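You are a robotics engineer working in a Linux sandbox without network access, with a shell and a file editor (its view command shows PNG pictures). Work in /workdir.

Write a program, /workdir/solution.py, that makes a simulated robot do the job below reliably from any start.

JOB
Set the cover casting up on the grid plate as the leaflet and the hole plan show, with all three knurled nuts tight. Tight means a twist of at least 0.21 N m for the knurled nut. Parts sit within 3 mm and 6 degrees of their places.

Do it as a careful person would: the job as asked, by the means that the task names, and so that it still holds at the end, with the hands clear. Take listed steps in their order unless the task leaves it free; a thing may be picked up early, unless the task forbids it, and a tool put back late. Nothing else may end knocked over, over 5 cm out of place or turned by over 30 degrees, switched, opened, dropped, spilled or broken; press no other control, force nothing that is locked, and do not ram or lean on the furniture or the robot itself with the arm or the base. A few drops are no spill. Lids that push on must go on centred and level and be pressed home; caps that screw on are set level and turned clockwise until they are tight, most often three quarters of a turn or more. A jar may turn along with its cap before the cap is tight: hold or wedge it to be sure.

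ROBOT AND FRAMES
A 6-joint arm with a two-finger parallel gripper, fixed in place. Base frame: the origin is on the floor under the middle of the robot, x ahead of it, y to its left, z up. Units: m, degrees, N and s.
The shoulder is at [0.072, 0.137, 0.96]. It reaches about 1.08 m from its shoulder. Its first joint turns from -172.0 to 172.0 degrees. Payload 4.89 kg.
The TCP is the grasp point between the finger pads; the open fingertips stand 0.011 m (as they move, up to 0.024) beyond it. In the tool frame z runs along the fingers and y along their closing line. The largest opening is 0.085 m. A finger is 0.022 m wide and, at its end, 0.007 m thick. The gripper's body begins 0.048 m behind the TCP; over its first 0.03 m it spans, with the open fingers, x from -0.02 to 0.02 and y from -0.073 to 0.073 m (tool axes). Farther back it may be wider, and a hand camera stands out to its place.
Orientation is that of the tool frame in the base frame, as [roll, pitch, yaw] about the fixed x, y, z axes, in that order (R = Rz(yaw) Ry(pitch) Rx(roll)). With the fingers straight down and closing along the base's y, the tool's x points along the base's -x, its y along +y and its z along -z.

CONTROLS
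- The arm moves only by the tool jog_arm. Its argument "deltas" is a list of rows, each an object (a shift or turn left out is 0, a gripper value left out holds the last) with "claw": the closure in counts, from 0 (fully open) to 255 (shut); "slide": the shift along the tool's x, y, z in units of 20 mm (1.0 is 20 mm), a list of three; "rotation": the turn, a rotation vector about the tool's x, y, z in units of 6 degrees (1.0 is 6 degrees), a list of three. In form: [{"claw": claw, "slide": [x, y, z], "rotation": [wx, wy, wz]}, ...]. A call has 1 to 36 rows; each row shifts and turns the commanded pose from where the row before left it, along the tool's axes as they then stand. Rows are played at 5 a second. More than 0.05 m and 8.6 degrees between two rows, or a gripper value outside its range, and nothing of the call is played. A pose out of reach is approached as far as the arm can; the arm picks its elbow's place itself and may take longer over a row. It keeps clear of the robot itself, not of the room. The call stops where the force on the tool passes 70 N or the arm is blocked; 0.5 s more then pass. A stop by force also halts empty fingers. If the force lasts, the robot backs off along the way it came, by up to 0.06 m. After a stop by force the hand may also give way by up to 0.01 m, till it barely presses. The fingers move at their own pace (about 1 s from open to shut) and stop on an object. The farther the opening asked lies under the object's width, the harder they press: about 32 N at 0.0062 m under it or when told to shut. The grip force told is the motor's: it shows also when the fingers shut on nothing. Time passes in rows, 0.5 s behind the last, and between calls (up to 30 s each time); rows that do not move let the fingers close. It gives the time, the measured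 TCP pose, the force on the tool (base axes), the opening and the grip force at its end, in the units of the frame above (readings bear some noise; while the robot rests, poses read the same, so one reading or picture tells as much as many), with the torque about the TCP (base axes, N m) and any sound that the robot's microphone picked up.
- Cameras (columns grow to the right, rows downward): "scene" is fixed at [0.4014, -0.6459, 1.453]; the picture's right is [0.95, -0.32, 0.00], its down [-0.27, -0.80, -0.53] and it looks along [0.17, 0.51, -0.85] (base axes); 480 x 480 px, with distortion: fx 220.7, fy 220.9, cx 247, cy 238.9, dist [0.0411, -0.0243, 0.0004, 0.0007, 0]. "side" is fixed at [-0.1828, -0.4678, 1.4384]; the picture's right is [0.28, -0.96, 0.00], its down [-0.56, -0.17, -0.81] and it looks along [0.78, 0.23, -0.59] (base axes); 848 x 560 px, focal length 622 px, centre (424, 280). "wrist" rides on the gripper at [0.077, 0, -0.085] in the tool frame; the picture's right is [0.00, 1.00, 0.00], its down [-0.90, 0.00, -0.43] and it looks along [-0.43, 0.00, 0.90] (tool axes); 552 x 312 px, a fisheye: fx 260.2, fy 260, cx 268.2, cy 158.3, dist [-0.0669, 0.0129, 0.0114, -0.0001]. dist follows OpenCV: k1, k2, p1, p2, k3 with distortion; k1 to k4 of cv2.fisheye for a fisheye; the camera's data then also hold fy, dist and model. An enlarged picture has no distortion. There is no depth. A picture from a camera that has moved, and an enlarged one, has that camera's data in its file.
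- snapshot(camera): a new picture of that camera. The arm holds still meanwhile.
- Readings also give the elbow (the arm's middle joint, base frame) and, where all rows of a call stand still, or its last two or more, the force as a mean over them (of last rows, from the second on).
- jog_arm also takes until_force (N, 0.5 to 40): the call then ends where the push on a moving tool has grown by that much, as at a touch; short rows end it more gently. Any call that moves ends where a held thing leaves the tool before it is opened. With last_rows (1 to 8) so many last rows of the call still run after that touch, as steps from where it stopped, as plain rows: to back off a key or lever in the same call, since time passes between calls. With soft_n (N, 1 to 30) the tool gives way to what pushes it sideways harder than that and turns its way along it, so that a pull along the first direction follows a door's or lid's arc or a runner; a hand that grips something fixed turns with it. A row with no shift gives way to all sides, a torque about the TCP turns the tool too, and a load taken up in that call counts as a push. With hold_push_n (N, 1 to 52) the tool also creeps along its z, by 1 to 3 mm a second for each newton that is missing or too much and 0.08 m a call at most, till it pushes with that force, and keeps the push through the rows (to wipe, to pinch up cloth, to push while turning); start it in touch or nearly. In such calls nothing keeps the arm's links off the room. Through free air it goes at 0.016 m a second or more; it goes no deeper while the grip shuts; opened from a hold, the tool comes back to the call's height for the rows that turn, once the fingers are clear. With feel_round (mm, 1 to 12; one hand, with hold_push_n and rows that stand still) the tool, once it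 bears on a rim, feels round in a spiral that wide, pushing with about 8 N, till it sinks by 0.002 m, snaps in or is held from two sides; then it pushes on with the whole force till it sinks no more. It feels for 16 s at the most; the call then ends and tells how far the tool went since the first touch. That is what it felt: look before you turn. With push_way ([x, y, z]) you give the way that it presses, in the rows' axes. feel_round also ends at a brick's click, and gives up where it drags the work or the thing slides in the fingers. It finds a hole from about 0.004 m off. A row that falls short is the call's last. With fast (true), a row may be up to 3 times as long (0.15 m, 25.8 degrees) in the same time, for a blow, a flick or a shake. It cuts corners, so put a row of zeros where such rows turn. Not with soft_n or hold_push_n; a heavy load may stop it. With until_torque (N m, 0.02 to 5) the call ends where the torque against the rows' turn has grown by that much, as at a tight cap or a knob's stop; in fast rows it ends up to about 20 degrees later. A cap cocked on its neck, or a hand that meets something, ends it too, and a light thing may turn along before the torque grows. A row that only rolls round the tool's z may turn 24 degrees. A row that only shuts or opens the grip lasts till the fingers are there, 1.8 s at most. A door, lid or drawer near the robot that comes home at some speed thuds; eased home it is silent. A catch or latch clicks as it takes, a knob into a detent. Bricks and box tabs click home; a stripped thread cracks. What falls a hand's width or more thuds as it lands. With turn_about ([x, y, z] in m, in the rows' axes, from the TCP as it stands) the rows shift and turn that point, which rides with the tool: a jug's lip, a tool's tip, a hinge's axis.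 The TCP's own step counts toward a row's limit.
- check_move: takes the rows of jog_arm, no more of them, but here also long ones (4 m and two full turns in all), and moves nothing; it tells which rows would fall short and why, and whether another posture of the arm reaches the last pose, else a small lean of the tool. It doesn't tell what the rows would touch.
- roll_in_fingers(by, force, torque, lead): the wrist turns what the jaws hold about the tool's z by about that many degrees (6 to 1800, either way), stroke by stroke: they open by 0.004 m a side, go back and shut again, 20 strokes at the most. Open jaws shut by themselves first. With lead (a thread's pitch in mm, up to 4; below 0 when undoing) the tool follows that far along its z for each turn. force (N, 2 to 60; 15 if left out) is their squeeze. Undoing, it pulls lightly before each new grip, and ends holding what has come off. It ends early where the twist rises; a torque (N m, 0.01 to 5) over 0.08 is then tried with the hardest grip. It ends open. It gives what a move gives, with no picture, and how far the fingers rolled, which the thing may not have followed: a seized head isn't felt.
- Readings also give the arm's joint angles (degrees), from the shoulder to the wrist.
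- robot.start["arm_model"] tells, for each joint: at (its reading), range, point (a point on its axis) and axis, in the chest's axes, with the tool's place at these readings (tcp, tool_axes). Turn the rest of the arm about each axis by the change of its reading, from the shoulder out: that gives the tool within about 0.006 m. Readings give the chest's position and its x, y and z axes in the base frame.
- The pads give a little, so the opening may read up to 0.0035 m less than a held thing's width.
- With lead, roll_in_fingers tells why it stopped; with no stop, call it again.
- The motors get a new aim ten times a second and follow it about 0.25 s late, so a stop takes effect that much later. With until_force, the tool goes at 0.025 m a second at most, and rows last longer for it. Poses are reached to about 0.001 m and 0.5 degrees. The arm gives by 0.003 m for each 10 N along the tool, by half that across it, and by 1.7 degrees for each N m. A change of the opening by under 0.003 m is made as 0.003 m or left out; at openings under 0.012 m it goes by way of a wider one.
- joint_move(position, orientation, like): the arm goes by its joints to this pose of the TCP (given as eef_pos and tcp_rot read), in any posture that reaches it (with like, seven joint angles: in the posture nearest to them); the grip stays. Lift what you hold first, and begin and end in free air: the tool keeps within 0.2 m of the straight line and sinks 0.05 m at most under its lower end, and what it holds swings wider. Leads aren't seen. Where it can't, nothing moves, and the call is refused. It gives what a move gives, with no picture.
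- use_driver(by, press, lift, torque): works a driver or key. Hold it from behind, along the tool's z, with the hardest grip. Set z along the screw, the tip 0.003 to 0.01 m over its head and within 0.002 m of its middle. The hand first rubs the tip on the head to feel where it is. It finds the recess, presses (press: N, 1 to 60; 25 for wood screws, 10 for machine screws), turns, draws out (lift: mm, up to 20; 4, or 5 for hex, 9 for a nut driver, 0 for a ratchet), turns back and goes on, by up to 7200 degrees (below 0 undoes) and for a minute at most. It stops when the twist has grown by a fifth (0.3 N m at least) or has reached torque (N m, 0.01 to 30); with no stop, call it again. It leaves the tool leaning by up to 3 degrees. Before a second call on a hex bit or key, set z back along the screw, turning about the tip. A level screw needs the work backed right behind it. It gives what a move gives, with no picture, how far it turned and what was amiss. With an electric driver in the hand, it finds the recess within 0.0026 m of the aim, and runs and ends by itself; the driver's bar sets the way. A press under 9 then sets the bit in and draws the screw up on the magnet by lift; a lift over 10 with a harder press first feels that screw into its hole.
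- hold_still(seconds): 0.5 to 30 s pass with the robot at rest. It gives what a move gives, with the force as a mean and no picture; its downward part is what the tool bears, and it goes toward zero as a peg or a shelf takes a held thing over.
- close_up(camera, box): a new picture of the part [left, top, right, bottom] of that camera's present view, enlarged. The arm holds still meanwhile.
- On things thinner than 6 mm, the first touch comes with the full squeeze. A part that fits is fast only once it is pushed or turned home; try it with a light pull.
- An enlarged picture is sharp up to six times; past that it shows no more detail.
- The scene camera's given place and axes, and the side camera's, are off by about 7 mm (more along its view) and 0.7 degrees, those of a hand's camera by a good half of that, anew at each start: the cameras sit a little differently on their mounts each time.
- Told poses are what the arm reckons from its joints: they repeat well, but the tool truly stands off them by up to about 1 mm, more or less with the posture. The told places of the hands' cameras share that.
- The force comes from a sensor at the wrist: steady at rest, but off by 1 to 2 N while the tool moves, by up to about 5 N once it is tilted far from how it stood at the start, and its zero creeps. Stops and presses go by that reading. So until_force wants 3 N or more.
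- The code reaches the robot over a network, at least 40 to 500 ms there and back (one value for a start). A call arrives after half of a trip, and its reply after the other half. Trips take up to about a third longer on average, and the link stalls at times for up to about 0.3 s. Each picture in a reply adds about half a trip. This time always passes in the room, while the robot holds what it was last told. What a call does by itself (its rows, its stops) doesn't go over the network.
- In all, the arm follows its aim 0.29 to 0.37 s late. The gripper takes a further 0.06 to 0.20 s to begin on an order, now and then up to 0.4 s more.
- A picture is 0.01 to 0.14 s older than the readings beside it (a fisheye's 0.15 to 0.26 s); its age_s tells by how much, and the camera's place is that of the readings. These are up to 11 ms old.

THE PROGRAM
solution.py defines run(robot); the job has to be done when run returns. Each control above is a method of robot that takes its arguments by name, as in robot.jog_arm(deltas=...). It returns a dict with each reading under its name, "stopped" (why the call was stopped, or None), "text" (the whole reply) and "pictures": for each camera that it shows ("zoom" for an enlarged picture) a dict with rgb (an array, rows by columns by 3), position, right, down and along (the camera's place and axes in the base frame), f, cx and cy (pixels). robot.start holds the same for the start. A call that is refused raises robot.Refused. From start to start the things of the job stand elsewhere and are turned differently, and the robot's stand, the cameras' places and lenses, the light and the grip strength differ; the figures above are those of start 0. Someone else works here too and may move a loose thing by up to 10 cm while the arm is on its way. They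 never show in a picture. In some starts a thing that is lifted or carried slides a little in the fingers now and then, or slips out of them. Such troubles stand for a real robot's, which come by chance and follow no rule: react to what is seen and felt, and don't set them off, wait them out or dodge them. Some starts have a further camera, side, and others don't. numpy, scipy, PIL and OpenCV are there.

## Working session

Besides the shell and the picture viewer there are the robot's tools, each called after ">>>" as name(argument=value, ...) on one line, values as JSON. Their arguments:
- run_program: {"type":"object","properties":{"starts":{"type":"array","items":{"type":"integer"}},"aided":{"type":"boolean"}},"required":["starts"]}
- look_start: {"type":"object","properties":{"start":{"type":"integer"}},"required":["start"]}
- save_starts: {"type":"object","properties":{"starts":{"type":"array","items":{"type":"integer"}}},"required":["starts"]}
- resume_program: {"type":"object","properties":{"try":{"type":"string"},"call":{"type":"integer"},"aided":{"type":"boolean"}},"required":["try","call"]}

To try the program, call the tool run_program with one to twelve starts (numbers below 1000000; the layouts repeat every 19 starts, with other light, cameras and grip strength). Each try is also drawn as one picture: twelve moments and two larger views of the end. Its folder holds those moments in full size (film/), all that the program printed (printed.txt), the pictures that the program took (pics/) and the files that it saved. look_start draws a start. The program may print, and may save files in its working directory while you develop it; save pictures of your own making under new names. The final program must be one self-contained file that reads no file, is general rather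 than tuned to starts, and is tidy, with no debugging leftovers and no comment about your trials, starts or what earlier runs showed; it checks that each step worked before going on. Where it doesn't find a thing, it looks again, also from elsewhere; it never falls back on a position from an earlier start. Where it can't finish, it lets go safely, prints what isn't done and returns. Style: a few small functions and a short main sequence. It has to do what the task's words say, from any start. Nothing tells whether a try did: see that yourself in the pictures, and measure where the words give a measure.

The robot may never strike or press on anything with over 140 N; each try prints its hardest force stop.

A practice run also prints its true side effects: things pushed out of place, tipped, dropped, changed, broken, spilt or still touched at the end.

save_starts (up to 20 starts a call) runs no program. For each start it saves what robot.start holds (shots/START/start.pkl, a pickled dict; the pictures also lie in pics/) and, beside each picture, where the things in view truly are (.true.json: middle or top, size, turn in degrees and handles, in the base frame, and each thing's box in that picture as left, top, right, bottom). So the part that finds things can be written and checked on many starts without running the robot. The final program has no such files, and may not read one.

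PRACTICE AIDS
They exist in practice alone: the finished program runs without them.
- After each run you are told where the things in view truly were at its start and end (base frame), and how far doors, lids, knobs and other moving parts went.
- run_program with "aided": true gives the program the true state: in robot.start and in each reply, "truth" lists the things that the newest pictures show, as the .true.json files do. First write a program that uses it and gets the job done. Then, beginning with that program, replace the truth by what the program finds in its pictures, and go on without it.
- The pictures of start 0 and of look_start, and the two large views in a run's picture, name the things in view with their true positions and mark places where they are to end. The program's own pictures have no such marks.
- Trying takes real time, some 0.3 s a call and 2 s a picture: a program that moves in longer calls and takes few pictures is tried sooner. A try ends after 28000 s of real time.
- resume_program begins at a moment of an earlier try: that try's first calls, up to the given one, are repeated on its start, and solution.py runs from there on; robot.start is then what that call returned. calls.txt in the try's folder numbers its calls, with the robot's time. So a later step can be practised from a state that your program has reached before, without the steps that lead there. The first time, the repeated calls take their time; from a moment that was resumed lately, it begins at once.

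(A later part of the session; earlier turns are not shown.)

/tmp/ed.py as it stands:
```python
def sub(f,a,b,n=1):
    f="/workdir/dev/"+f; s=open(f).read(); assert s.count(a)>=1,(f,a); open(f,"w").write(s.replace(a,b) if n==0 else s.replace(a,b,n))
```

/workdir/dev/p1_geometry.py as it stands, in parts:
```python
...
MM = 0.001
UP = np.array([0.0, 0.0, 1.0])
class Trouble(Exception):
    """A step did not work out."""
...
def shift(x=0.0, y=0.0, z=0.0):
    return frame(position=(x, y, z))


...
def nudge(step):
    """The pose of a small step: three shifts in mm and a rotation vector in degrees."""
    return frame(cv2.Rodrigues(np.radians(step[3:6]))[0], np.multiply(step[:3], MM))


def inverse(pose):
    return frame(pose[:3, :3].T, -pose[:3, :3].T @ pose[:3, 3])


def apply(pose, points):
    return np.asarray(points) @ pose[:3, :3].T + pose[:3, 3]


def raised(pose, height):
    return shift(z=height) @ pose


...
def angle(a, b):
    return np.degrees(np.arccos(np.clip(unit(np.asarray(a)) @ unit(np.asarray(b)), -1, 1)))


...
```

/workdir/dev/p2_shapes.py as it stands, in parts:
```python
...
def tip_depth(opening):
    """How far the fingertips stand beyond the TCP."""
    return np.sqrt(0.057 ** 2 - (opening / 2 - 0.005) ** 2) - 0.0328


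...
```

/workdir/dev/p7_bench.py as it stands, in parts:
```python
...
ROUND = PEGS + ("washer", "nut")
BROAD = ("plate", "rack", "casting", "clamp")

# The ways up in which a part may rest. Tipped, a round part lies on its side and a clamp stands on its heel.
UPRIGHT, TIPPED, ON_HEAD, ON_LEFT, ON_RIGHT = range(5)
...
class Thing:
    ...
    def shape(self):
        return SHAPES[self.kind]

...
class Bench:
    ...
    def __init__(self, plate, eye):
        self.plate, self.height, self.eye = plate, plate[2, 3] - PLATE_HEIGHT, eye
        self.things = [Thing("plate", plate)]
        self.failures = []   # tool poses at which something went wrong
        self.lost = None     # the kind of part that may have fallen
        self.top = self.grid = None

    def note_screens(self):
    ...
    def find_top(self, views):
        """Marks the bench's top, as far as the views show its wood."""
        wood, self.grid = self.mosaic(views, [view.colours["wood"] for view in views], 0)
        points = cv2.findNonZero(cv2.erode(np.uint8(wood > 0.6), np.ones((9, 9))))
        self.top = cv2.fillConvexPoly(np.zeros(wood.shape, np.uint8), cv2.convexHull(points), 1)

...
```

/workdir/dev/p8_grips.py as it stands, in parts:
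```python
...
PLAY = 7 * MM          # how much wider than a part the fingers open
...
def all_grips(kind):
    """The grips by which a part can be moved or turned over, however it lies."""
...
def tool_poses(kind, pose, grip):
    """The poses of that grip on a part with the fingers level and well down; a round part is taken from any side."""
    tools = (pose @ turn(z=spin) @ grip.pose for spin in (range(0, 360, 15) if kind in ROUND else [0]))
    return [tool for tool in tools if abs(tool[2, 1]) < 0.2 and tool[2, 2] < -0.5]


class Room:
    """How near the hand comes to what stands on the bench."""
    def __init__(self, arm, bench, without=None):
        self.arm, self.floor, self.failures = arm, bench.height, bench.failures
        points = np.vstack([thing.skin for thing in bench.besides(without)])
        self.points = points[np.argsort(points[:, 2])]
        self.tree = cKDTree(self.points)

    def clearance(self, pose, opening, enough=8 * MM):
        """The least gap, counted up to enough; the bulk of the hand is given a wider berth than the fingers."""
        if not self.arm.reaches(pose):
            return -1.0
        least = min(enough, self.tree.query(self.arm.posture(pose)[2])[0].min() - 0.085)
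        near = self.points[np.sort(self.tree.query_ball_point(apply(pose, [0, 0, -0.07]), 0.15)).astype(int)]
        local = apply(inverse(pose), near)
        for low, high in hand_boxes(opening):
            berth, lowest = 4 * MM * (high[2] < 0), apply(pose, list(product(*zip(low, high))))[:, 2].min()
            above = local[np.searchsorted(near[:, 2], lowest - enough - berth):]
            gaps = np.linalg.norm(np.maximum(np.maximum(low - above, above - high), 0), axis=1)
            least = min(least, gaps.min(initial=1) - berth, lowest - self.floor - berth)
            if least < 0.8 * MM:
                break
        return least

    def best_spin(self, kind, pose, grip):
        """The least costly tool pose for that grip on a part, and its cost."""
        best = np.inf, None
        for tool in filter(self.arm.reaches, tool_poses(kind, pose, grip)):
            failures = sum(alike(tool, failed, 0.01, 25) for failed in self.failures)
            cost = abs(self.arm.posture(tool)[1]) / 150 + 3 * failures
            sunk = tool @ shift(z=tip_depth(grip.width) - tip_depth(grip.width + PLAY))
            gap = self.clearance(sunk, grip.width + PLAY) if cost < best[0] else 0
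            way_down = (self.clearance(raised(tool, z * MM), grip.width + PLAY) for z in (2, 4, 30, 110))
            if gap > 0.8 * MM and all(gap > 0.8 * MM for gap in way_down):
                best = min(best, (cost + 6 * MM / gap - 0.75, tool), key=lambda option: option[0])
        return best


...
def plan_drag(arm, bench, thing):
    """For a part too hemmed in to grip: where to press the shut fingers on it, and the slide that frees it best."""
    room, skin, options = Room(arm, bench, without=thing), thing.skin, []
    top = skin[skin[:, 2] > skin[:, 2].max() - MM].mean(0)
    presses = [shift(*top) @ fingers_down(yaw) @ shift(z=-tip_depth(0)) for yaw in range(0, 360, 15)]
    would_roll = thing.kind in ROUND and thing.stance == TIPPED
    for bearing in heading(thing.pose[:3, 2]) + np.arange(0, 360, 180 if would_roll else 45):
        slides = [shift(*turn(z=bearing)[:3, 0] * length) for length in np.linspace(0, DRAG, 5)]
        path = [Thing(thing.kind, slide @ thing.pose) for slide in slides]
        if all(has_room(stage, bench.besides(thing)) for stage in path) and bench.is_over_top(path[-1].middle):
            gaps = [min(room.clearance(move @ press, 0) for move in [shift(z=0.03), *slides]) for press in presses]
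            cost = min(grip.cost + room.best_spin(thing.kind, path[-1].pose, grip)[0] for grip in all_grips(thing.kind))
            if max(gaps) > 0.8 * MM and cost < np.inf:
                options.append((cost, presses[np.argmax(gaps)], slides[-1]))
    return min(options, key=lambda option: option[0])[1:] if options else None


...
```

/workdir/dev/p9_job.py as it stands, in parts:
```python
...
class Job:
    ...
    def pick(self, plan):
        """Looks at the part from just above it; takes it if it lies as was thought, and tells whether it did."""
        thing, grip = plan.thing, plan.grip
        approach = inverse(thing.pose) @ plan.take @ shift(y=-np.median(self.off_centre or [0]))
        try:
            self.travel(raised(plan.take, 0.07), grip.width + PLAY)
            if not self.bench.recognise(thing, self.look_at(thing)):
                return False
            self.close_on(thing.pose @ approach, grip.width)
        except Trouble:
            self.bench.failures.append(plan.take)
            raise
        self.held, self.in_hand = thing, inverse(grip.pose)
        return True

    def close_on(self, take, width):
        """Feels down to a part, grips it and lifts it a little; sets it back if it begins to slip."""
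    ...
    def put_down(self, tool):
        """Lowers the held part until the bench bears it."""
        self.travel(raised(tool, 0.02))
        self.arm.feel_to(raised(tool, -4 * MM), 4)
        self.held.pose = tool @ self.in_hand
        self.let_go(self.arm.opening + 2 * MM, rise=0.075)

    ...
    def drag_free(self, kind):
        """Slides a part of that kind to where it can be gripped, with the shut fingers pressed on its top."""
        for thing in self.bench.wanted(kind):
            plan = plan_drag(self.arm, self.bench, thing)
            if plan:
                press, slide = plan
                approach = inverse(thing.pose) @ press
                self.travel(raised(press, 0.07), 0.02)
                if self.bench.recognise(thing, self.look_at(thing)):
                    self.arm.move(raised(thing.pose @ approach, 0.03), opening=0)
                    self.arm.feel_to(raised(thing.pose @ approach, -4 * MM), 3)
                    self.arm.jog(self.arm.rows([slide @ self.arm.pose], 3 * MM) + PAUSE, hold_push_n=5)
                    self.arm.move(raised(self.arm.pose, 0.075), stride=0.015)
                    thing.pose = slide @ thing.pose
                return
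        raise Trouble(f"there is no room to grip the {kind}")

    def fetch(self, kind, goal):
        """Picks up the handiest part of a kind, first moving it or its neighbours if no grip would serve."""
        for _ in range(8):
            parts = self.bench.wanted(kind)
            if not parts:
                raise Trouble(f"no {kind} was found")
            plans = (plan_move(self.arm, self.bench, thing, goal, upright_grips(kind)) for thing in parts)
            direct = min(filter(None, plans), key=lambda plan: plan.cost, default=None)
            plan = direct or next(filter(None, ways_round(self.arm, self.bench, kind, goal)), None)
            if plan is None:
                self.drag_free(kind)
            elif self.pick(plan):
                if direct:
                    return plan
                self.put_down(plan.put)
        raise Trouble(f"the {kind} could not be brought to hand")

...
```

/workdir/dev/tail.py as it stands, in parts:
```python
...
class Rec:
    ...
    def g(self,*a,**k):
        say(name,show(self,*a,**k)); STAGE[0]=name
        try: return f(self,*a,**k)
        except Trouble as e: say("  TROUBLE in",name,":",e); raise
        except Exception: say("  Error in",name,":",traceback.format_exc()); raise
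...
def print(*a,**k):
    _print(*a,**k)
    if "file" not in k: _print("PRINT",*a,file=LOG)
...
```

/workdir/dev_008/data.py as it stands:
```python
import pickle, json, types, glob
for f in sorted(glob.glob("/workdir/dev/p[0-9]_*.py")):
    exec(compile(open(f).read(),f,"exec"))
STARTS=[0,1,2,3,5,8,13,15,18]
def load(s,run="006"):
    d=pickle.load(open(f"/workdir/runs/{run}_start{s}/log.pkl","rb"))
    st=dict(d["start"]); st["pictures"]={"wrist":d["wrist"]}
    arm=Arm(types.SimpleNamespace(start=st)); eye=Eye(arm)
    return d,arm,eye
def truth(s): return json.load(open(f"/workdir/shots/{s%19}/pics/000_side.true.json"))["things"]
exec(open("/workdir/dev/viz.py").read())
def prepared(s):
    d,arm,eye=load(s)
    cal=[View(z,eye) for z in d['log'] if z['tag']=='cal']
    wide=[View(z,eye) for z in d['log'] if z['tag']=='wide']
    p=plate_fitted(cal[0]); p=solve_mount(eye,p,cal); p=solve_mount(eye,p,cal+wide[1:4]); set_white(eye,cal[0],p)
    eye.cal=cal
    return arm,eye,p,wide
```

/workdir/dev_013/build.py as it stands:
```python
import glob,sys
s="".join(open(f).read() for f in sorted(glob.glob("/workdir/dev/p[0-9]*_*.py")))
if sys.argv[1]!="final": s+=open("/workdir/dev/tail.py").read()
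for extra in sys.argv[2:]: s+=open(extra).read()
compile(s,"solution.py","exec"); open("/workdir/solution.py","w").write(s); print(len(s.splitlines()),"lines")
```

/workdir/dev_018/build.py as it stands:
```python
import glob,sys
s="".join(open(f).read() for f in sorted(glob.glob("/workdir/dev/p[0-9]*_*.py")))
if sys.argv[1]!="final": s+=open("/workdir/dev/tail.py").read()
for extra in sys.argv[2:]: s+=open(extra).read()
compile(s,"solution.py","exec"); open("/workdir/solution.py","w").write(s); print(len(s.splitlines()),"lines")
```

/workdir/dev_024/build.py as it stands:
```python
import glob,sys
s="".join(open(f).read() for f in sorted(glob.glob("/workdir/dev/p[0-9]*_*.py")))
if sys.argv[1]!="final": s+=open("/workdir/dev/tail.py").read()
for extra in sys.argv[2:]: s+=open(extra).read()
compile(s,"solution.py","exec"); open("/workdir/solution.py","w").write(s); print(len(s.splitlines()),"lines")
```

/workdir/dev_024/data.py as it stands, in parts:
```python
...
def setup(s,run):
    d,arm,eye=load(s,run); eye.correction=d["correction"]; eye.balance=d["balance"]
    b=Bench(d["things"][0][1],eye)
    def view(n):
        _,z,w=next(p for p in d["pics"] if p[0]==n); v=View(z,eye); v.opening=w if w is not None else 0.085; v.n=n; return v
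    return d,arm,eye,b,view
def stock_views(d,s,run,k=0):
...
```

View /workdir/v/a.jpg

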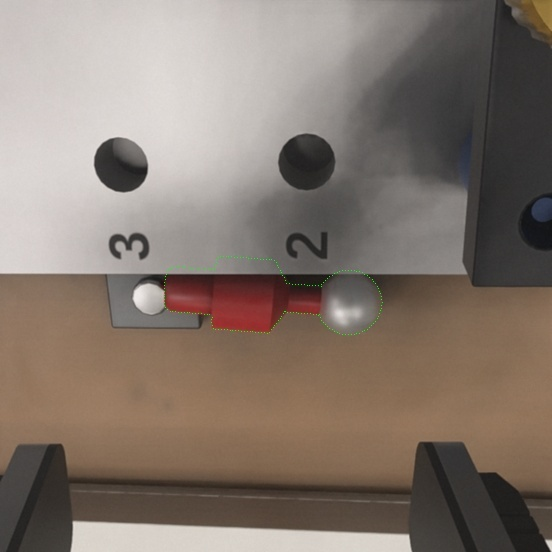

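```bash
cd /workdir/dev; cat > t_ball.py <<'EOF'
import sys,time,os
os.environ["OMP_NUM_THREADS"]="1"; os.environ["OPENBLAS_NUM_THREADS"]="1"
exec(open("/workdir/dev/data.py").read())
d,arm,eye,b,view=setup(46,"025")
b.find_top([view(n) for n in stock_views(d,46,"025",2)])
rec=[f for f in d["fits"] if f[0]==319][0]
b.things=[Thing(*t) for t in rec[-1]]
ball=b.things[-1]; assert ball.kind=="ball"
for label,pose in (("survey",rec[2]),("close",rec[6])):
    ball.pose=pose; room=Room(arm,b,without=ball); out=[]
    for grip in all_grips("ball"):
        for tool in filter(arm.reaches,tool_poses("ball",pose,grip)):
            sunk=tool@shift(z=tip_depth(grip.width)-tip_depth(grip.width+PLAY))
            gap=min(room.clearance(p,grip.width+PLAY) for p in [sunk]+[raised(tool,z*MM) for z in (2,4,30,110)])
            if gap>0: out.append((round(gap*1000,2),round(grip.cost,1),round(grip.width*1000),round(angle(tool[:3,2],-UP))))
    print(label,np.round(apply(inverse(b.plate),ball.middle)*1000,1),np.round((inverse(b.plate)@pose)[:3,2],2),sorted(out)[::-1][:12])
rng=np.random.default_rng(0); ok=[]
for k in range(30):
    m=apply(rec[6],ball.shape.middle); ball.pose=shift(*m)@nudge(rng.normal(size=6)*[.7,.7,.4,1.5,1.5,2])@shift(*-m)@rec[6]
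    room=Room(arm,b,without=ball)
    ok.append(min(room.best_spin("ball",ball.pose,g)[0]+g.cost for g in all_grips("ball")))
print(np.round(ok,1))
EOF
time python3 t_ball.py
```

```text
survey [-155.   -31.   -12.9] [-0.05 -0.99 -0.11] [(np.float64(1.53), 5.6, 53, 6), (np.float64(1.53), 5.6, 53, 6), (np.float64(1.29), 5.0, 53, 6), (np.float64(1.29), 5.0, 53, 6), (np.float64(0.42), 5.6, 53, 17), (np.float64(0.42), 5.6, 53, 17), (np.float64(0.39), 5.5, 53, 1), (np.float64(0.39), 4.0, 53, 6), (np.float64(0.17), 5.6, 53, 16), (np.float64(0.17), 5.0, 53, 16)]
close [-156.2  -31.1  -12.9] [-0.1  -0.99 -0.07] [(np.float64(0.68), 6.5, 53, 10), (np.float64(0.3), 2.0, 53, 4), (np.float64(0.29), 2.6, 53, 4), (np.float64(0.19), 5.6, 53, 4), (np.float64(0.19), 5.6, 53, 4), (np.float64(0.19), 5.0, 53, 4), (np.float64(0.19), 5.0, 53, 4)]
[ inf 10.7  inf  inf  inf  inf  inf  inf 10.3  inf 11.8  9.   8.  11.7
  inf  inf  inf  8.9  inf 12.4 10.7 10.3 12.9  inf  inf  inf  inf 12.
  inf  inf]
real	1m25.209s
user	1m22.810s
sys	0m2.107s
```

```bash
cd /workdir/dev; cat > /tmp/w.py <<'EOF'
exec(open("/tmp/ed.py").read())
sub("p7_bench.py","""        self.lost = None     # the kind of part that may have fallen
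""","""        self.lost = None     # the kind of part that may have fallen
        self.margin = MARGIN
""")
sub("p7_bench.py","""BROAD = ("plate", "rack", "casting", "clamp")
""","""BROAD = ("plate", "rack", "casting", "clamp")
MARGIN = 0.8 * MM   # the least room that the fingers usually get
""")
sub("p8_grips.py","self.arm, self.floor, self.failures = arm, bench.height, bench.failures","self.arm, self.floor, self.failures, self.margin = arm, bench.height, bench.failures, bench.margin")
sub("p8_grips.py","if least < 0.8 * MM:","if least < self.margin:")
sub("p8_grips.py","if gap > 0.8 * MM and all(gap > 0.8 * MM for gap in way_down):","if gap > self.margin and all(gap > self.margin for gap in way_down):")
sub("p8_grips.py","if max(gaps) > 0.8 * MM and","if max(gaps) > room.margin and")
sub("p9_job.py",'''"""Slides a part of that kind to where it can be gripped, with the shut fingers pressed on its top."""''',
'''"""Slides a part of that kind to where it can be gripped, by pressing on its top; tells whether one could be."""''')
sub("p9_job.py","""                return
        raise Trouble(f"there is no room to grip the {kind}")
""","""                return True
        return False
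""")
sub("p9_job.py","""        for _ in range(8):
            parts""","""        self.bench.margin = MARGIN
        for _ in range(8):
            parts""")
sub("p9_job.py","""            if plan is None:
                self.drag_free(kind)
            elif self.pick(plan):
                if direct:
                    return plan
                self.put_down(plan.put)
""","""            if plan and self.pick(plan):
                if direct:
                    return plan
                self.put_down(plan.put)
            elif not plan and not self.drag_free(kind):
                self.bench.margin /= 4
""")
EOF
python3 /tmp/w.py; awk 'length>120 {print FILENAME": "FNR": "length}' p*.py; sed -i 's/^ball=b.things/b.margin=float(sys.argv[1])*MM; ball=b.things/' t_ball.py; (python3 t_ball.py 0.2 | tail -3 > /tmp/o1 &  python3 t_ball.py 0.01 | tail -3 > /tmp/o2; wait); cat /tmp/o1 /tmp/o2
```

```text
[13.9 10.7 17.7  inf 13.5  inf 29.   inf 10.3 14.8 11.8  9.   8.  11.7
  inf 19.5  inf  8.9  inf 12.4 10.7 10.3 12.9  inf  inf  inf 15.2 12.
  inf  inf]
[ 13.9  10.7  17.7   inf  13.5   inf  29.    inf  10.3  14.8  11.8   9.
   8.   11.7  92.3  19.5  58.1   8.9 429.6  12.4  10.7  10.3  12.9  86.8
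   inf  50.   15.2  12.   43.2  49.7]
```

```bash
cd /workdir/dev; python3 build.py dev; sed -n '/def drag_free/,/could not be brought/p' p9_job.py
```

```text
1585 lines
    def drag_free(self, kind):
        """Slides a part of that kind to where it can be gripped, by pressing on its top; tells whether one could be."""
        for thing in self.bench.wanted(kind):
            plan = plan_drag(self.arm, self.bench, thing)
            if plan:
                press, slide = plan
                approach = inverse(thing.pose) @ press
                self.travel(raised(press, 0.07), 0.02)
                if self.bench.recognise(thing, self.look_at(thing)):
                    self.arm.move(raised(thing.pose @ approach, 0.03), opening=0)
                    self.arm.feel_to(raised(thing.pose @ approach, -4 * MM), 3)
                    self.arm.jog(self.arm.rows([slide @ self.arm.pose], 3 * MM) + PAUSE, hold_push_n=5)
                    self.arm.move(raised(self.arm.pose, 0.075), stride=0.015)
                    thing.pose = slide @ thing.pose
                return True
        return False

    def fetch(self, kind, goal):
        """Picks up the handiest part of a kind, first moving it or its neighbours if no grip would serve."""
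        self.bench.margin = MARGIN
        for _ in range(8):
            parts = self.bench.wanted(kind)
            if not parts:
                raise Trouble(f"no {kind} was found")
            plans = (plan_move(self.arm, self.bench, thing, goal, upright_grips(kind)) for thing in parts)
            direct = min(filter(None, plans), key=lambda plan: plan.cost, default=None)
            plan = direct or next(filter(None, ways_round(self.arm, self.bench, kind, goal)), None)
            if plan and self.pick(plan):
                if direct:
                    return plan
                self.put_down(plan.put)
            elif not plan and not self.drag_free(kind):
                self.bench.margin /= 4
        raise Trouble(f"the {kind} could not be brought to hand")
```

>>> run_program(starts=[52,53,54,55,56,57,58,60,65,72,84,103])

```text
start 52: the program ran to its end; ended at 1167 s after 304 calls; force stops 0; side effects: none; picture: runs/026_start52/film.png
truly, at the start (base frame, m): rest button middle [0.971, -0.168, 0.756], turned 100.0 degrees; rest button middle [0.724, 0.069, 0.756], turned -97.0 degrees; rest button middle [0.88, -0.184, 0.756], turned -2.0 degrees; bullet dowel middle [0.767, -0.122, 0.763], turned -180.0 degrees; bullet dowel middle [0.536, -0.19, 0.763], turned -71.0 degrees; heel post middle [0.906, 0.029, 0.764], turned 118.0 degrees; heel post middle [0.65, -0.078, 0.764], turned 87.0 degrees; heel post middle [0.836, -0.237, 0.764], turned -124.0 degrees; probe ball post middle [0.658, -0.021, 0.766], turned 26.0 degrees; cover casting middle [0.491, -0.48, 0.756], turned -163.0 degrees; strap clamp middle [0.204, -0.558, 0.746], turned 163.0 degrees; thick washer middle [0.29, -0.424, 0.755], turned -135.0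 degrees; strap clamp middle [0.444, -0.246, 0.746], turned 90.0 degrees; thick washer middle [0.325, -0.459, 0.755], turned -135.0 degrees; strap clamp middle [0.367, -0.664, 0.746], turned 100.0 degrees; thick washer middle [0.361, -0.495, 0.755], turned -135.0 degrees
truly, at the end (base frame, m): rest button middle [0.64, -0.286, 0.766], turned 70.0 degrees; rest button middle [0.612, -0.202, 0.766], turned -82.0 degrees; rest button middle [0.556, -0.258, 0.766], turned 28.0 degrees; bullet dowel middle [0.584, -0.286, 0.773], turned 105.0 degrees; bullet dowel middle [0.669, -0.258, 0.773], turned -87.0 degrees; heel post middle [0.668, -0.145, 0.774], turned 149.0 degrees; heel post middle [0.499, -0.315, 0.774], turned -17.0 degrees; heel post middle [0.697, -0.343, 0.774], turned -170.0 degrees; probe ball post middle [0.612, -0.427, 0.776], turned -4.0 degrees; cover casting middle [0.612, -0.258, 0.798], turned -135.0 degrees; strap clamp middle [0.526, -0.287, 0.798], turned -135.0 degrees; thick washer middle [0.668, -0.314, 0.807], turned -135.0 degrees; strap clamp middle [0.67, -0.316, 0.798], turned -45.0 degrees; thick washer middle [0.527, -0.287, 0.807], turned 136.0 degrees; strap clamp middle [0.642, -0.173, 0.798], turned 45.0 degrees; thick washer middle [0.64, -0.172, 0.807], turned -45.0 degrees
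The casting is set up and its three nuts are tight.

start 53: the program ran to its end; ended at 1602 s after 475 calls; force stops 0; side effects: none; picture: runs/026_start53/film.png
truly, at the start (base frame, m): rest button middle [0.986, -0.012, 0.756], turned -9.0 degrees; rest button middle [0.759, -0.241, 0.756], turned 13.0 degrees; rest button middle [0.906, -0.335, 0.756], turned 67.0 degrees; bullet dowel middle [0.806, -0.26, 0.763], turned -98.0 degrees; bullet dowel middle [1.036, -0.179, 0.763], turned 62.0 degrees; heel post middle [0.9, -0.063, 0.764], turned -74.0 degrees; heel post middle [0.731, -0.192, 0.749], turned 139.0 degrees; heel post middle [0.593, -0.23, 0.764], turned -17.0 degrees; probe ball post middle [0.987, -0.265, 0.766], turned -95.0 degrees; cover casting middle [0.515, -0.632, 0.756], turned -161.0 degrees; strap clamp middle [0.517, -0.297, 0.746], turned 52.0 degrees; thick washer middle [0.325, -0.53, 0.755], turned -135.0 degrees; strap clamp middle [0.394, -0.466, 0.746], turned -124.0 degrees; thick washer middle [0.361, -0.566, 0.755], turned -135.0 degrees; strap clamp middle [0.276, -0.619, 0.746], turned 141.0 degrees; thick washer middle [0.396, -0.601, 0.755], turned -135.0 degrees
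truly, at the end (base frame, m): rest button middle [0.675, -0.392, 0.766], turned 14.0 degrees; rest button middle [0.591, -0.364, 0.766], turned -122.0 degrees; rest button middle [0.647, -0.308, 0.766], turned 97.0 degrees; bullet dowel middle [0.704, -0.364, 0.773], turned -97.0 degrees; bullet dowel middle [0.619, -0.392, 0.773], turned 77.0 degrees; heel post middle [0.534, -0.42, 0.774], turned -164.0 degrees; heel post middle [0.732, -0.449, 0.774], turned 46.0 degrees; heel post middle [0.704, -0.251, 0.774], turned 42.0 degrees; probe ball post middle [0.647, -0.534, 0.776], turned -110.0 degrees; cover casting middle [0.648, -0.364, 0.798], turned -135.0 degrees; strap clamp middle [0.562, -0.393, 0.798], turned -135.0 degrees; thick washer middle [0.563, -0.392, 0.807], turned 136.0 degrees; strap clamp middle [0.705, -0.422, 0.798], turned -45.0 degrees; thick washer middle [0.676, -0.279, 0.807], turned -45.0 degrees; strap clamp middle [0.677, -0.278, 0.798], turned 45.0 degrees; thick washer middle [0.704, -0.42, 0.807], turned -102.0 degrees
button at E1: the fingers did not get round it
casting at D2: stopped in row 4: the held thing left the tool; the commanded pose is now the measured one
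washer at B1: stopped in row 9: the held thing left the tool; the commanded pose is now the measured one
nut at F1: stopped in row 13: the held thing left the tool; the commanded pose is now the measured one
nut at F1: it slipped from the fingers
nut at D4: it slipped from the fingers
The casting is set up and its three nuts are tight.

start 54: the program ran to its end; ended at 1160 s after 306 calls; force stops 0; side effects: none; picture: runs/026_start54/film.png
truly, at the start (base frame, m): rest button middle [1.022, 0.004, 0.756], turned 158.0 degrees; rest button middle [0.758, -0.012, 0.756], turned 17.0 degrees; rest button middle [0.978, -0.274, 0.756], turned 34.0 degrees; bullet dowel middle [0.794, 0.08, 0.763], turned 124.0 degrees; bullet dowel middle [0.892, -0.268, 0.763], turned 34.0 degrees; heel post middle [0.778, -0.166, 0.764], turned -60.0 degrees; heel post middle [0.868, -0.364, 0.764], turned -158.0 degrees; heel post middle [0.847, 0.093, 0.764], turned -65.0 degrees; probe ball post middle [0.559, -0.216, 0.766], turned 63.0 degrees; cover casting middle [0.566, -0.555, 0.756], turned 109.0 degrees; strap clamp middle [0.454, -0.262, 0.746], turned -162.0 degrees; thick washer middle [0.325, -0.46, 0.755], turned -135.0 degrees; strap clamp middle [0.399, -0.376, 0.746], turned 89.0 degrees; thick washer middle [0.361, -0.494, 0.755], turned -138.0 degrees; strap clamp middle [0.608, -0.139, 0.746], turned 151.0 degrees; thick washer middle [0.396, -0.53, 0.755], turned -135.0 degrees
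truly, at the end (base frame, m): rest button middle [0.675, -0.322, 0.766], turned 129.0 degrees; rest button middle [0.647, -0.237, 0.766], turned 47.0 degrees; rest button middle [0.591, -0.293, 0.766], turned 4.0 degrees; bullet dowel middle [0.619, -0.322, 0.773], turned 79.0 degrees; bullet dowel middle [0.704, -0.293, 0.774], turned 19.0 degrees; heel post middle [0.732, -0.378, 0.774], turned -74.0 degrees; heel post middle [0.703, -0.181, 0.774], turned -98.0 degrees; heel post middle [0.534, -0.35, 0.774], turned 175.0 degrees; probe ball post middle [0.647, -0.464, 0.776], turned 48.0 degrees; cover casting middle [0.647, -0.293, 0.798], turned -135.0 degrees; strap clamp middle [0.705, -0.352, 0.798], turned -45.0 degrees; thick washer middle [0.704, -0.35, 0.807], turned -135.0 degrees; strap clamp middle [0.561, -0.323, 0.798], turned -135.0 degrees; thick washer middle [0.562, -0.322, 0.807], turned 131.0 degrees; strap clamp middle [0.677, -0.208, 0.798], turned 45.0 degrees; thick washer middle [0.676, -0.209, 0.807], turned -45.0 degrees
The casting is set up and its three nuts are tight.

start 55: the program ran to its end; ended at 1452 s after 449 calls; force stops 0; side effects: none; picture: runs/026_start55/film.png
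truly, at the start (base frame, m): rest button middle [0.985, -0.181, 0.756], turned 15.0 degrees; rest button middle [0.883, -0.321, 0.756], turned 62.0 degrees; rest button middle [0.863, -0.239, 0.756], turned -146.0 degrees; bullet dowel middle [0.732, -0.029, 0.763], turned 52.0 degrees; bullet dowel middle [0.805, -0.189, 0.763], turned -94.0 degrees; heel post middle [0.555, -0.168, 0.764], turned -117.0 degrees; heel post middle [0.664, -0.124, 0.764], turned 80.0 degrees; heel post middle [0.723, -0.438, 0.764], turned 100.0 degrees; probe ball post middle [0.92, -0.247, 0.766], turned -144.0 degrees; cover casting middle [0.523, -0.566, 0.756], turned -152.0 degrees; strap clamp middle [0.371, -0.347, 0.746], turned -147.0 degrees; thick washer middle [0.325, -0.459, 0.755], turned -135.0 degrees; strap clamp middle [0.501, -0.244, 0.746], turned -137.0 degrees; thick washer middle [0.361, -0.495, 0.755], turned -135.0 degrees; strap clamp middle [0.419, -0.424, 0.746], turned -174.0 degrees; thick washer middle [0.396, -0.53, 0.755], turned -135.0 degrees
truly, at the end (base frame, m): rest button middle [0.676, -0.322, 0.766], turned 149.0 degrees; rest button middle [0.647, -0.237, 0.766], turned 108.0 degrees; rest button middle [0.59, -0.293, 0.766], turned -71.0 degrees; bullet dowel middle [0.619, -0.322, 0.773], turned -29.0 degrees; bullet dowel middle [0.704, -0.293, 0.773], turned -123.0 degrees; heel post middle [0.704, -0.18, 0.774], turned -57.0 degrees; heel post middle [0.534, -0.35, 0.774], turned -11.0 degrees; heel post middle [0.732, -0.378, 0.774], turned 99.0 degrees; probe ball post middle [0.647, -0.463, 0.776], turned -3.0 degrees; cover casting middle [0.647, -0.294, 0.798], turned -135.0 degrees; strap clamp middle [0.561, -0.323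, 0.798], turned -135.0 degrees; thick washer middle [0.704, -0.35, 0.807], turned -136.0 degrees; strap clamp middle [0.705, -0.351, 0.798], turned -45.0 degrees; thick washer middle [0.562, -0.322, 0.807], turned 135.0 degrees; strap clamp middle [0.676, -0.207, 0.798], turned 45.0 degrees; thick washer middle [0.676, -0.208, 0.807], turned -46.0 degrees
button at D3: it slipped from the fingers
dowel at C3: stopped in row 10: the held thing left the tool; the commanded pose is now the measured one
nut at B1: stopped in row 11: the held thing left the tool; the commanded pose is now the measured one
ball at G5: stopped in row 7: the held thing left the tool; the commanded pose is now the measured one
ball at G5: stopped in row 5: the held thing left the tool; the commanded pose is now the measured one
The casting is set up and its three nuts are tight.

start 56: the program ran to its end; ended at 1170 s after 308 calls; force stops 0; side effects: none; picture: runs/026_start56/film.png
truly, at the start (base frame, m): rest button middle [0.527, -0.266, 0.756], turned 50.0 degrees; rest button middle [0.691, -0.031, 0.756], turned 178.0 degrees; rest button middle [0.819, -0.302, 0.756], turned 121.0 degrees; bullet dowel middle [0.948, -0.18, 0.763], turned -116.0 degrees; bullet dowel middle [0.918, -0.023, 0.763], turned -100.0 degrees; heel post middle [0.622, -0.158, 0.764], turned -6.0 degrees; heel post middle [0.75, -0.28, 0.764], turned -95.0 degrees; heel post middle [0.709, -0.253, 0.764], turned 124.0 degrees; probe ball post middle [0.688, -0.219, 0.766], turned 129.0 degrees; cover casting middle [0.463, -0.592, 0.756], turned 42.0 degrees; strap clamp middle [0.167, -0.653, 0.746], turned -107.0 degrees; thick washer middle [0.255, -0.53, 0.755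], turned -135.0 degrees; strap clamp middle [0.383, -0.489, 0.746], turned -168.0 degrees; thick washer middle [0.29, -0.566, 0.755], turned -135.0 degrees; strap clamp middle [0.452, -0.285, 0.746], turned 95.0 degrees; thick washer middle [0.325, -0.601, 0.755], turned -135.0 degrees
truly, at the end (base frame, m): rest button middle [0.52, -0.364, 0.766], turned -10.0 degrees; rest button middle [0.576, -0.308, 0.766], turned -151.0 degrees; rest button middle [0.605, -0.392, 0.766], turned 106.0 degrees; bullet dowel middle [0.548, -0.392, 0.773], turned -116.0 degrees; bullet dowel middle [0.633, -0.364, 0.773], turned -130.0 degrees; heel post middle [0.633, -0.251, 0.774], turned 53.0 degrees; heel post middle [0.463, -0.421, 0.774], turned 174.0 degrees; heel post middle [0.661, -0.45, 0.774], turned 117.0 degrees; probe ball post middle [0.576, -0.534, 0.776], turned 69.0 degrees; cover casting middle [0.576, -0.363, 0.798], turned -135.0 degrees; strap clamp middle [0.606, -0.278, 0.798], turned 45.0 degrees; thick washer middle [0.633, -0.421, 0.807], turned -135.0 degrees; strap clamp middle [0.635, -0.423, 0.798], turned -45.0 degrees; thick washer middle [0.492, -0.392, 0.807], turned 135.0 degrees; strap clamp middle [0.49, -0.393, 0.798], turned -135.0 degrees; thick washer middle [0.605, -0.279, 0.807], turned -45.0 degrees
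The casting is set up and its three nuts are tight.

start 57: the program ran to its end; ended at 1307 s after 338 calls; force stops 0; side effects: none; picture: runs/026_start57/film.png
truly, at the start (base frame, m): rest button middle [1.013, 0.101, 0.756], turned 73.0 degrees; rest button middle [0.822, -0.103, 0.764], turned 54.0 degrees; rest button middle [0.554, -0.146, 0.756], turned 54.0 degrees; bullet dowel middle [0.736, 0.01, 0.763], turned -23.0 degrees; bullet dowel middle [1.076, 0.06, 0.763], turned -23.0 degrees; heel post middle [0.972, -0.133, 0.764], turned 125.0 degrees; heel post middle [1.044, -0.08, 0.764], turned 104.0 degrees; heel post middle [0.766, 0.095, 0.764], turned 72.0 degrees; probe ball post middle [0.797, -0.034, 0.766], turned -121.0 degrees; cover casting middle [0.417, -0.587, 0.756], turned 29.0 degrees; strap clamp middle [0.497, -0.409, 0.746], turned -69.0 degrees; thick washer middle [0.361, -0.353, 0.755], turned -135.0 degrees; strap clamp middle [0.493, -0.246, 0.746], turned 132.0 degrees; thick washer middle [0.396, -0.389, 0.755], turned -134.0 degrees; strap clamp middle [0.512, -0.519, 0.746], turned -35.0 degrees; thick washer middle [0.432, -0.424, 0.755], turned -135.0 degrees
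truly, at the end (base frame, m): rest button middle [0.711, -0.215, 0.766], turned 43.0 degrees; rest button middle [0.626, -0.188, 0.766], turned 85.0 degrees; rest button middle [0.682, -0.131, 0.766], turned 99.0 degrees; bullet dowel middle [0.739, -0.187, 0.773], turned -54.0 degrees; bullet dowel middle [0.654, -0.215, 0.773], turned 174.0 degrees; heel post middle [0.57, -0.244, 0.774], turned 140.0 degrees; heel post middle [0.767, -0.272, 0.774], turned -166.0 degrees; heel post middle [0.739, -0.074, 0.774], turned 103.0 degrees; probe ball post middle [0.683, -0.357, 0.776], turned 180.0 degrees; cover casting middle [0.683, -0.186, 0.798], turned -135.0 degrees; strap clamp middle [0.713, -0.101, 0.798], turned 45.0 degrees; thick washer middle [0.739, -0.243, 0.807], turned -135.0 degrees; strap clamp middle [0.597, -0.216, 0.798], turned -135.0 degrees; thick washer middle [0.598, -0.215, 0.807], turned -44.0 degrees; strap clamp middle [0.74, -0.246, 0.798], turned -45.0 degrees; thick washer middle [0.711, -0.103, 0.807], turned -45.0 degrees
dowel at E2: the dowel is not where it was
dowel at E2: the dowel is not where it was
The casting is set up and its three nuts are tight.

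start 58: the program ran to its end; ended at 1315 s after 352 calls; force stops 0; side effects: none; picture: runs/026_start58/film.png
truly, at the start (base frame, m): rest button middle [0.78, -0.249, 0.756], turned -61.0 degrees; rest button middle [0.785, -0.353, 0.756], turned 72.0 degrees; rest button middle [0.914, -0.194, 0.756], turned -136.0 degrees; bullet dowel middle [0.891, 0.015, 0.763], turned -44.0 degrees; bullet dowel middle [0.675, -0.038, 0.763], turned -51.0 degrees; heel post middle [0.877, -0.181, 0.749], turned -133.0 degrees; heel post middle [0.662, -0.108, 0.764], turned 68.0 degrees; heel post middle [0.979, -0.092, 0.764], turned -66.0 degrees; probe ball post middle [0.754, -0.391, 0.766], turned -65.0 degrees; cover casting middle [0.412, -0.465, 0.756], turned -112.0 degrees; strap clamp middle [0.324, -0.386, 0.746], turned -132.0 degrees; thick washer middle [0.255, -0.46, 0.755], turned -135.0 degrees; strap clamp middle [0.516, -0.176, 0.746], turned 15.0 degrees; thick washer middle [0.29, -0.495, 0.755], turned -135.0 degrees; strap clamp middle [0.404, -0.272, 0.746], turned 30.0 degrees; thick washer middle [0.325, -0.53, 0.755], turned -135.0 degrees
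truly, at the end (base frame, m): rest button middle [0.605, -0.322, 0.766], turned 74.0 degrees; rest button middle [0.52, -0.293, 0.766], turned -31.0 degrees; rest button middle [0.577, -0.237, 0.766], turned -106.0 degrees; bullet dowel middle [0.548, -0.322, 0.774], turned -74.0 degrees; bullet dowel middle [0.633, -0.293, 0.773], turned -82.0 degrees; heel post middle [0.662, -0.378, 0.774], turned -90.0 degrees; heel post middle [0.633, -0.18, 0.774], turned 128.0 degrees; heel post middle [0.463, -0.35, 0.774], turned -48.0 degrees; probe ball post middle [0.576, -0.463, 0.776], turned -65.0 degrees; cover casting middle [0.577, -0.294, 0.798], turned -135.0 degrees; strap clamp middle [0.634, -0.351, 0.798], turned -45.0 degrees; thick washer middle [0.633, -0.35, 0.807], turned -128.0 degrees; strap clamp middle [0.606, -0.207, 0.798], turned 45.0 degrees; thick washer middle [0.492, -0.321, 0.807], turned 135.0 degrees; strap clamp middle [0.491, -0.323, 0.798], turned -135.0 degrees; thick washer middle [0.605, -0.208, 0.807], turned -37.0 degrees
button at E1: stopped in row 4: the held thing left the tool; the commanded pose is now the measured one
The casting is set up and its three nuts are tight.

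start 60: the program ran to its end; ended at 1277 s after 339 calls; force stops 0; side effects: none; picture: runs/026_start60/film.png
truly, at the start (base frame, m): rest button middle [0.792, -0.288, 0.75], turned 45.0 degrees; rest button middle [0.935, -0.207, 0.756], turned -30.0 degrees; rest button middle [0.854, -0.322, 0.756], turned -117.0 degrees; bullet dowel middle [0.975, -0.152, 0.763], turned 125.0 degrees; bullet dowel middle [0.765, -0.394, 0.763], turned -111.0 degrees; heel post middle [0.633, -0.161, 0.764], turned 8.0 degrees; heel post middle [0.92, -0.249, 0.764], turned -163.0 degrees; heel post middle [0.665, -0.082, 0.764], turned -49.0 degrees; probe ball post middle [0.863, -0.25, 0.766], turned -51.0 degrees; cover casting middle [0.503, -0.605, 0.756], turned 102.0 degrees; strap clamp middle [0.444, -0.33, 0.746], turned -91.0 degrees; thick washer middle [0.29, -0.495, 0.755], turned -135.0 degrees; strap clamp middle [0.42, -0.452, 0.746], turned 0.0 degrees; thick washer middle [0.325, -0.53, 0.755], turned -135.0 degrees; strap clamp middle [0.507, -0.235, 0.746], turned 153.0 degrees; thick washer middle [0.361, -0.566, 0.755], turned -135.0 degrees
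truly, at the end (base frame, m): rest button middle [0.64, -0.357, 0.766], turned -132.0 degrees; rest button middle [0.556, -0.329, 0.766], turned -90.0 degrees; rest button middle [0.612, -0.272, 0.766], turned -72.0 degrees; bullet dowel middle [0.669, -0.329, 0.773], turned 94.0 degrees; bullet dowel middle [0.584, -0.357, 0.773], turned -111.0 degrees; heel post middle [0.668, -0.216, 0.774], turned 68.0 degrees; heel post middle [0.696, -0.413, 0.774], turned -178.0 degrees; heel post middle [0.499, -0.386, 0.774], turned -154.0 degrees; probe ball post middle [0.612, -0.499, 0.776], turned -67.0 degrees; cover casting middle [0.612, -0.328, 0.798], turned -135.0 degrees; strap clamp middle [0.642, -0.243, 0.798], turned 45.0 degrees; thick washer middle [0.668, -0.386, 0.807], turned -135.0 degrees; strap clamp middle [0.67, -0.387, 0.798], turned -45.0 degrees; thick washer middle [0.527, -0.356, 0.807], turned 135.0 degrees; strap clamp middle [0.526, -0.358, 0.798], turned -135.0 degrees; thick washer middle [0.641, -0.244, 0.807], turned -45.0 degrees
nut at B1: the fingers did not get round it
The casting is set up and its three nuts are tight.

start 65: the program ran to its end; ended at 1243 s after 317 calls; force stops 0; side effects: none; picture: runs/026_start65/film.png
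truly, at the start (base frame, m): rest button middle [0.731, 0.145, 0.756], turned -146.0 degrees; rest button middle [0.7, -0.019, 0.75], turned 30.0 degrees; rest button middle [0.786, -0.272, 0.756], turned 36.0 degrees; bullet dowel middle [0.883, 0.112, 0.763], turned -171.0 degrees; bullet dowel middle [0.954, -0.054, 0.763], turned 84.0 degrees; heel post middle [0.902, -0.146, 0.764], turned 20.0 degrees; heel post middle [0.611, -0.056, 0.764], turned 146.0 degrees; heel post middle [1.016, 0.085, 0.764], turned -63.0 degrees; probe ball post middle [0.728, -0.083, 0.749], turned -155.0 degrees; cover casting middle [0.504, -0.436, 0.756], turned -122.0 degrees; strap clamp middle [0.203, -0.497, 0.746], turned -155.0 degrees; thick washer middle [0.29, -0.353, 0.755], turned -135.0 degrees; strap clamp middle [0.422, -0.216, 0.746], turned -52.0 degrees; thick washer middle [0.325, -0.389, 0.755], turned -135.0 degrees; strap clamp middle [0.53, -0.103, 0.746], turned -84.0 degrees; thick washer middle [0.361, -0.424, 0.755], turned -135.0 degrees
truly, at the end (base frame, m): rest button middle [0.555, -0.187, 0.766], turned -132.0 degrees; rest button middle [0.64, -0.215, 0.766], turned -110.0 degrees; rest button middle [0.612, -0.13, 0.766], turned 81.0 degrees; bullet dowel middle [0.668, -0.187, 0.773], turned 115.0 degrees; bullet dowel middle [0.584, -0.216, 0.773], turned 84.0 degrees; heel post middle [0.668, -0.074, 0.774], turned 65.0 degrees; heel post middle [0.499, -0.244, 0.774], turned -168.0 degrees; heel post middle [0.697, -0.272, 0.774], turned 12.0 degrees; probe ball post middle [0.612, -0.356, 0.776], turned -151.0 degrees; cover casting middle [0.612, -0.187, 0.798], turned -135.0 degrees; strap clamp middle [0.67, -0.246, 0.798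], turned -45.0 degrees; thick washer middle [0.668, -0.244, 0.807], turned -135.0 degrees; strap clamp middle [0.641, -0.101, 0.798], turned 45.0 degrees; thick washer middle [0.528, -0.216, 0.807], turned -45.0 degrees; strap clamp middle [0.526, -0.216, 0.798], turned -135.0 degrees; thick washer middle [0.641, -0.102, 0.807], turned -45.0 degrees
The casting is set up and its three nuts are tight.

start 72: the program ran to its end; ended at 1479 s after 421 calls; force stops 0; side effects: none; picture: runs/026_start72/film.png
truly, at the start (base frame, m): rest button middle [0.986, -0.012, 0.756], turned -9.0 degrees; rest button middle [0.759, -0.241, 0.756], turned 13.0 degrees; rest button middle [0.906, -0.335, 0.756], turned 67.0 degrees; bullet dowel middle [0.806, -0.26, 0.763], turned -98.0 degrees; bullet dowel middle [1.036, -0.179, 0.763], turned 62.0 degrees; heel post middle [0.9, -0.063, 0.764], turned -74.0 degrees; heel post middle [0.731, -0.192, 0.749], turned 139.0 degrees; heel post middle [0.593, -0.23, 0.764], turned -17.0 degrees; probe ball post middle [0.987, -0.265, 0.766], turned -95.0 degrees; cover casting middle [0.515, -0.632, 0.756], turned -161.0 degrees; strap clamp middle [0.517, -0.297, 0.746], turned 52.0 degrees; thick washer middle [0.325, -0.53, 0.755], turned -135.0 degrees; strap clamp middle [0.394, -0.466, 0.746], turned -124.0 degrees; thick washer middle [0.361, -0.566, 0.755], turned -135.0 degrees; strap clamp middle [0.276, -0.619, 0.746], turned 141.0 degrees; thick washer middle [0.396, -0.601, 0.755], turned -135.0 degrees
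truly, at the end (base frame, m): rest button middle [0.591, -0.364, 0.766], turned -99.0 degrees; rest button middle [0.675, -0.392, 0.766], turned -77.0 degrees; rest button middle [0.647, -0.308, 0.766], turned 105.0 degrees; bullet dowel middle [0.704, -0.364, 0.773], turned -113.0 degrees; bullet dowel middle [0.619, -0.392, 0.774], turned 77.0 degrees; heel post middle [0.534, -0.42, 0.774], turned -164.0 degrees; heel post middle [0.732, -0.449, 0.774], turned -108.0 degrees; heel post middle [0.704, -0.251, 0.774], turned 43.0 degrees; probe ball post middle [0.647, -0.534, 0.776], turned -111.0 degrees; cover casting middle [0.647, -0.365, 0.798], turned -135.0 degrees; strap clamp middle [0.561, -0.393, 0.798], turned -135.0 degrees; thick washer middle [0.703, -0.421, 0.807], turned -134.0 degrees; strap clamp middle [0.678, -0.278, 0.798], turned 45.0 degrees; thick washer middle [0.562, -0.392, 0.807], turned 135.0 degrees; strap clamp middle [0.705, -0.423, 0.798], turned -45.0 degrees; thick washer middle [0.675, -0.28, 0.807], turned -45.0 degrees
heel at D5: stopped in row 5: the held thing left the tool; the commanded pose is now the measured one
heel at D5: stopped in row 9: the held thing left the tool; the commanded pose is now the measured one
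nut at F1: stopped in row 16: the held thing left the tool; the commanded pose is now the measured one
The casting is set up and its three nuts are tight.

start 84: the program ran to its end; ended at 1234 s after 340 calls; force stops 0; side effects: none; picture: runs/026_start84/film.png
truly, at the start (base frame, m): rest button middle [0.731, 0.145, 0.756], turned -146.0 degrees; rest button middle [0.7, -0.019, 0.75], turned 30.0 degrees; rest button middle [0.786, -0.272, 0.756], turned 36.0 degrees; bullet dowel middle [0.883, 0.112, 0.763], turned -171.0 degrees; bullet dowel middle [0.954, -0.054, 0.763], turned 84.0 degrees; heel post middle [0.902, -0.146, 0.764], turned 20.0 degrees; heel post middle [0.611, -0.056, 0.764], turned 146.0 degrees; heel post middle [1.016, 0.085, 0.764], turned -63.0 degrees; probe ball post middle [0.728, -0.083, 0.749], turned -155.0 degrees; cover casting middle [0.504, -0.436, 0.756], turned -122.0 degrees; strap clamp middle [0.203, -0.497, 0.746], turned -155.0 degrees; thick washer middle [0.29, -0.353, 0.755], turned -135.0 degrees; strap clamp middle [0.422, -0.216, 0.746], turned -52.0 degrees; thick washer middle [0.325, -0.389, 0.755], turned -135.0 degrees; strap clamp middle [0.53, -0.103, 0.746], turned -84.0 degrees; thick washer middle [0.361, -0.424, 0.755], turned -135.0 degrees
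truly, at the end (base frame, m): rest button middle [0.555, -0.187, 0.766], turned -131.0 degrees; rest button middle [0.64, -0.216, 0.766], turned -108.0 degrees; rest button middle [0.612, -0.131, 0.766], turned 81.0 degrees; bullet dowel middle [0.668, -0.187, 0.773], turned 115.0 degrees; bullet dowel middle [0.584, -0.215, 0.773], turned 84.0 degrees; heel post middle [0.668, -0.074, 0.774], turned 65.0 degrees; heel post middle [0.499, -0.244, 0.774], turned -168.0 degrees; heel post middle [0.697, -0.272, 0.774], turned 12.0 degrees; probe ball post middle [0.612, -0.356, 0.776], turned -122.0 degrees; cover casting middle [0.612, -0.187, 0.798], turned -135.0 degrees; strap clamp middle [0.67, -0.246, 0.798], turned -45.0 degrees; thick washer middle [0.669, -0.244, 0.807], turned -135.0 degrees; strap clamp middle [0.526, -0.217, 0.798], turned -135.0 degrees; thick washer middle [0.527, -0.215, 0.807], turned -45.0 degrees; strap clamp middle [0.641, -0.1, 0.798], turned 45.0 degrees; thick washer middle [0.64, -0.102, 0.807], turned -45.0 degrees
clamp at B1: the fingers did not get round it
The casting is set up and its three nuts are tight.

start 103: the program ran to its end; ended at 1493 s after 392 calls; force stops 0; side effects: none; picture: runs/026_start103/film.png
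truly, at the start (base frame, m): rest button middle [0.731, 0.144, 0.756], turned -146.0 degrees; rest button middle [0.7, -0.019, 0.75], turned 30.0 degrees; rest button middle [0.786, -0.272, 0.756], turned 36.0 degrees; bullet dowel middle [0.883, 0.112, 0.763], turned -171.0 degrees; bullet dowel middle [0.954, -0.054, 0.763], turned 84.0 degrees; heel post middle [0.902, -0.146, 0.764], turned 20.0 degrees; heel post middle [0.611, -0.056, 0.764], turned 146.0 degrees; heel post middle [1.016, 0.085, 0.764], turned -63.0 degrees; probe ball post middle [0.728, -0.083, 0.749], turned -155.0 degrees; cover casting middle [0.503, -0.436, 0.756], turned -122.0 degrees; strap clamp middle [0.203, -0.497, 0.746], turned -155.0 degrees; thick washer middle [0.29, -0.354, 0.755], turned -135.0 degrees; strap clamp middle [0.422, -0.217, 0.746], turned -52.0 degrees; thick washer middle [0.325, -0.389, 0.755], turned -135.0 degrees; strap clamp middle [0.53, -0.103, 0.746], turned -84.0 degrees; thick washer middle [0.361, -0.424, 0.755], turned -135.0 degrees
truly, at the end (base frame, m): rest button middle [0.555, -0.187, 0.766], turned -131.0 degrees; rest button middle [0.64, -0.215, 0.766], turned -110.0 degrees; rest button middle [0.611, -0.131, 0.766], turned 81.0 degrees; bullet dowel middle [0.668, -0.188, 0.773], turned 115.0 degrees; bullet dowel middle [0.584, -0.216, 0.773], turned 84.0 degrees; heel post middle [0.668, -0.074, 0.774], turned 66.0 degrees; heel post middle [0.499, -0.244, 0.774], turned -168.0 degrees; heel post middle [0.697, -0.272, 0.774], turned 13.0 degrees; probe ball post middle [0.522, -0.245, 0.771], turned 144.0 degrees; cover casting middle [0.612, -0.188, 0.798], turned -135.0 degrees; strap clamp middle [0.67, -0.246, 0.798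], turned -45.0 degrees; thick washer middle [0.669, -0.244, 0.807], turned -135.0 degrees; strap clamp middle [0.526, -0.217, 0.798], turned -135.0 degrees; thick washer middle [0.528, -0.215, 0.807], turned -45.0 degrees; strap clamp middle [0.642, -0.101, 0.798], turned 45.0 degrees; thick washer middle [0.64, -0.103, 0.807], turned -45.0 degrees
ball at G5: stopped in row 19: the held thing left the tool; the commanded pose is now the measured one
ball at G5: the ball could not be brought to hand
ball at G5: no ball was found
ball at G5: the ball could not be brought to hand
ball at G5: the ball could not be brought to hand
ball at G5: the ball could not be brought to hand
ball at G5: no ball was found
Stopped: ball at G5 did not work out. Not done: ball at G5
```

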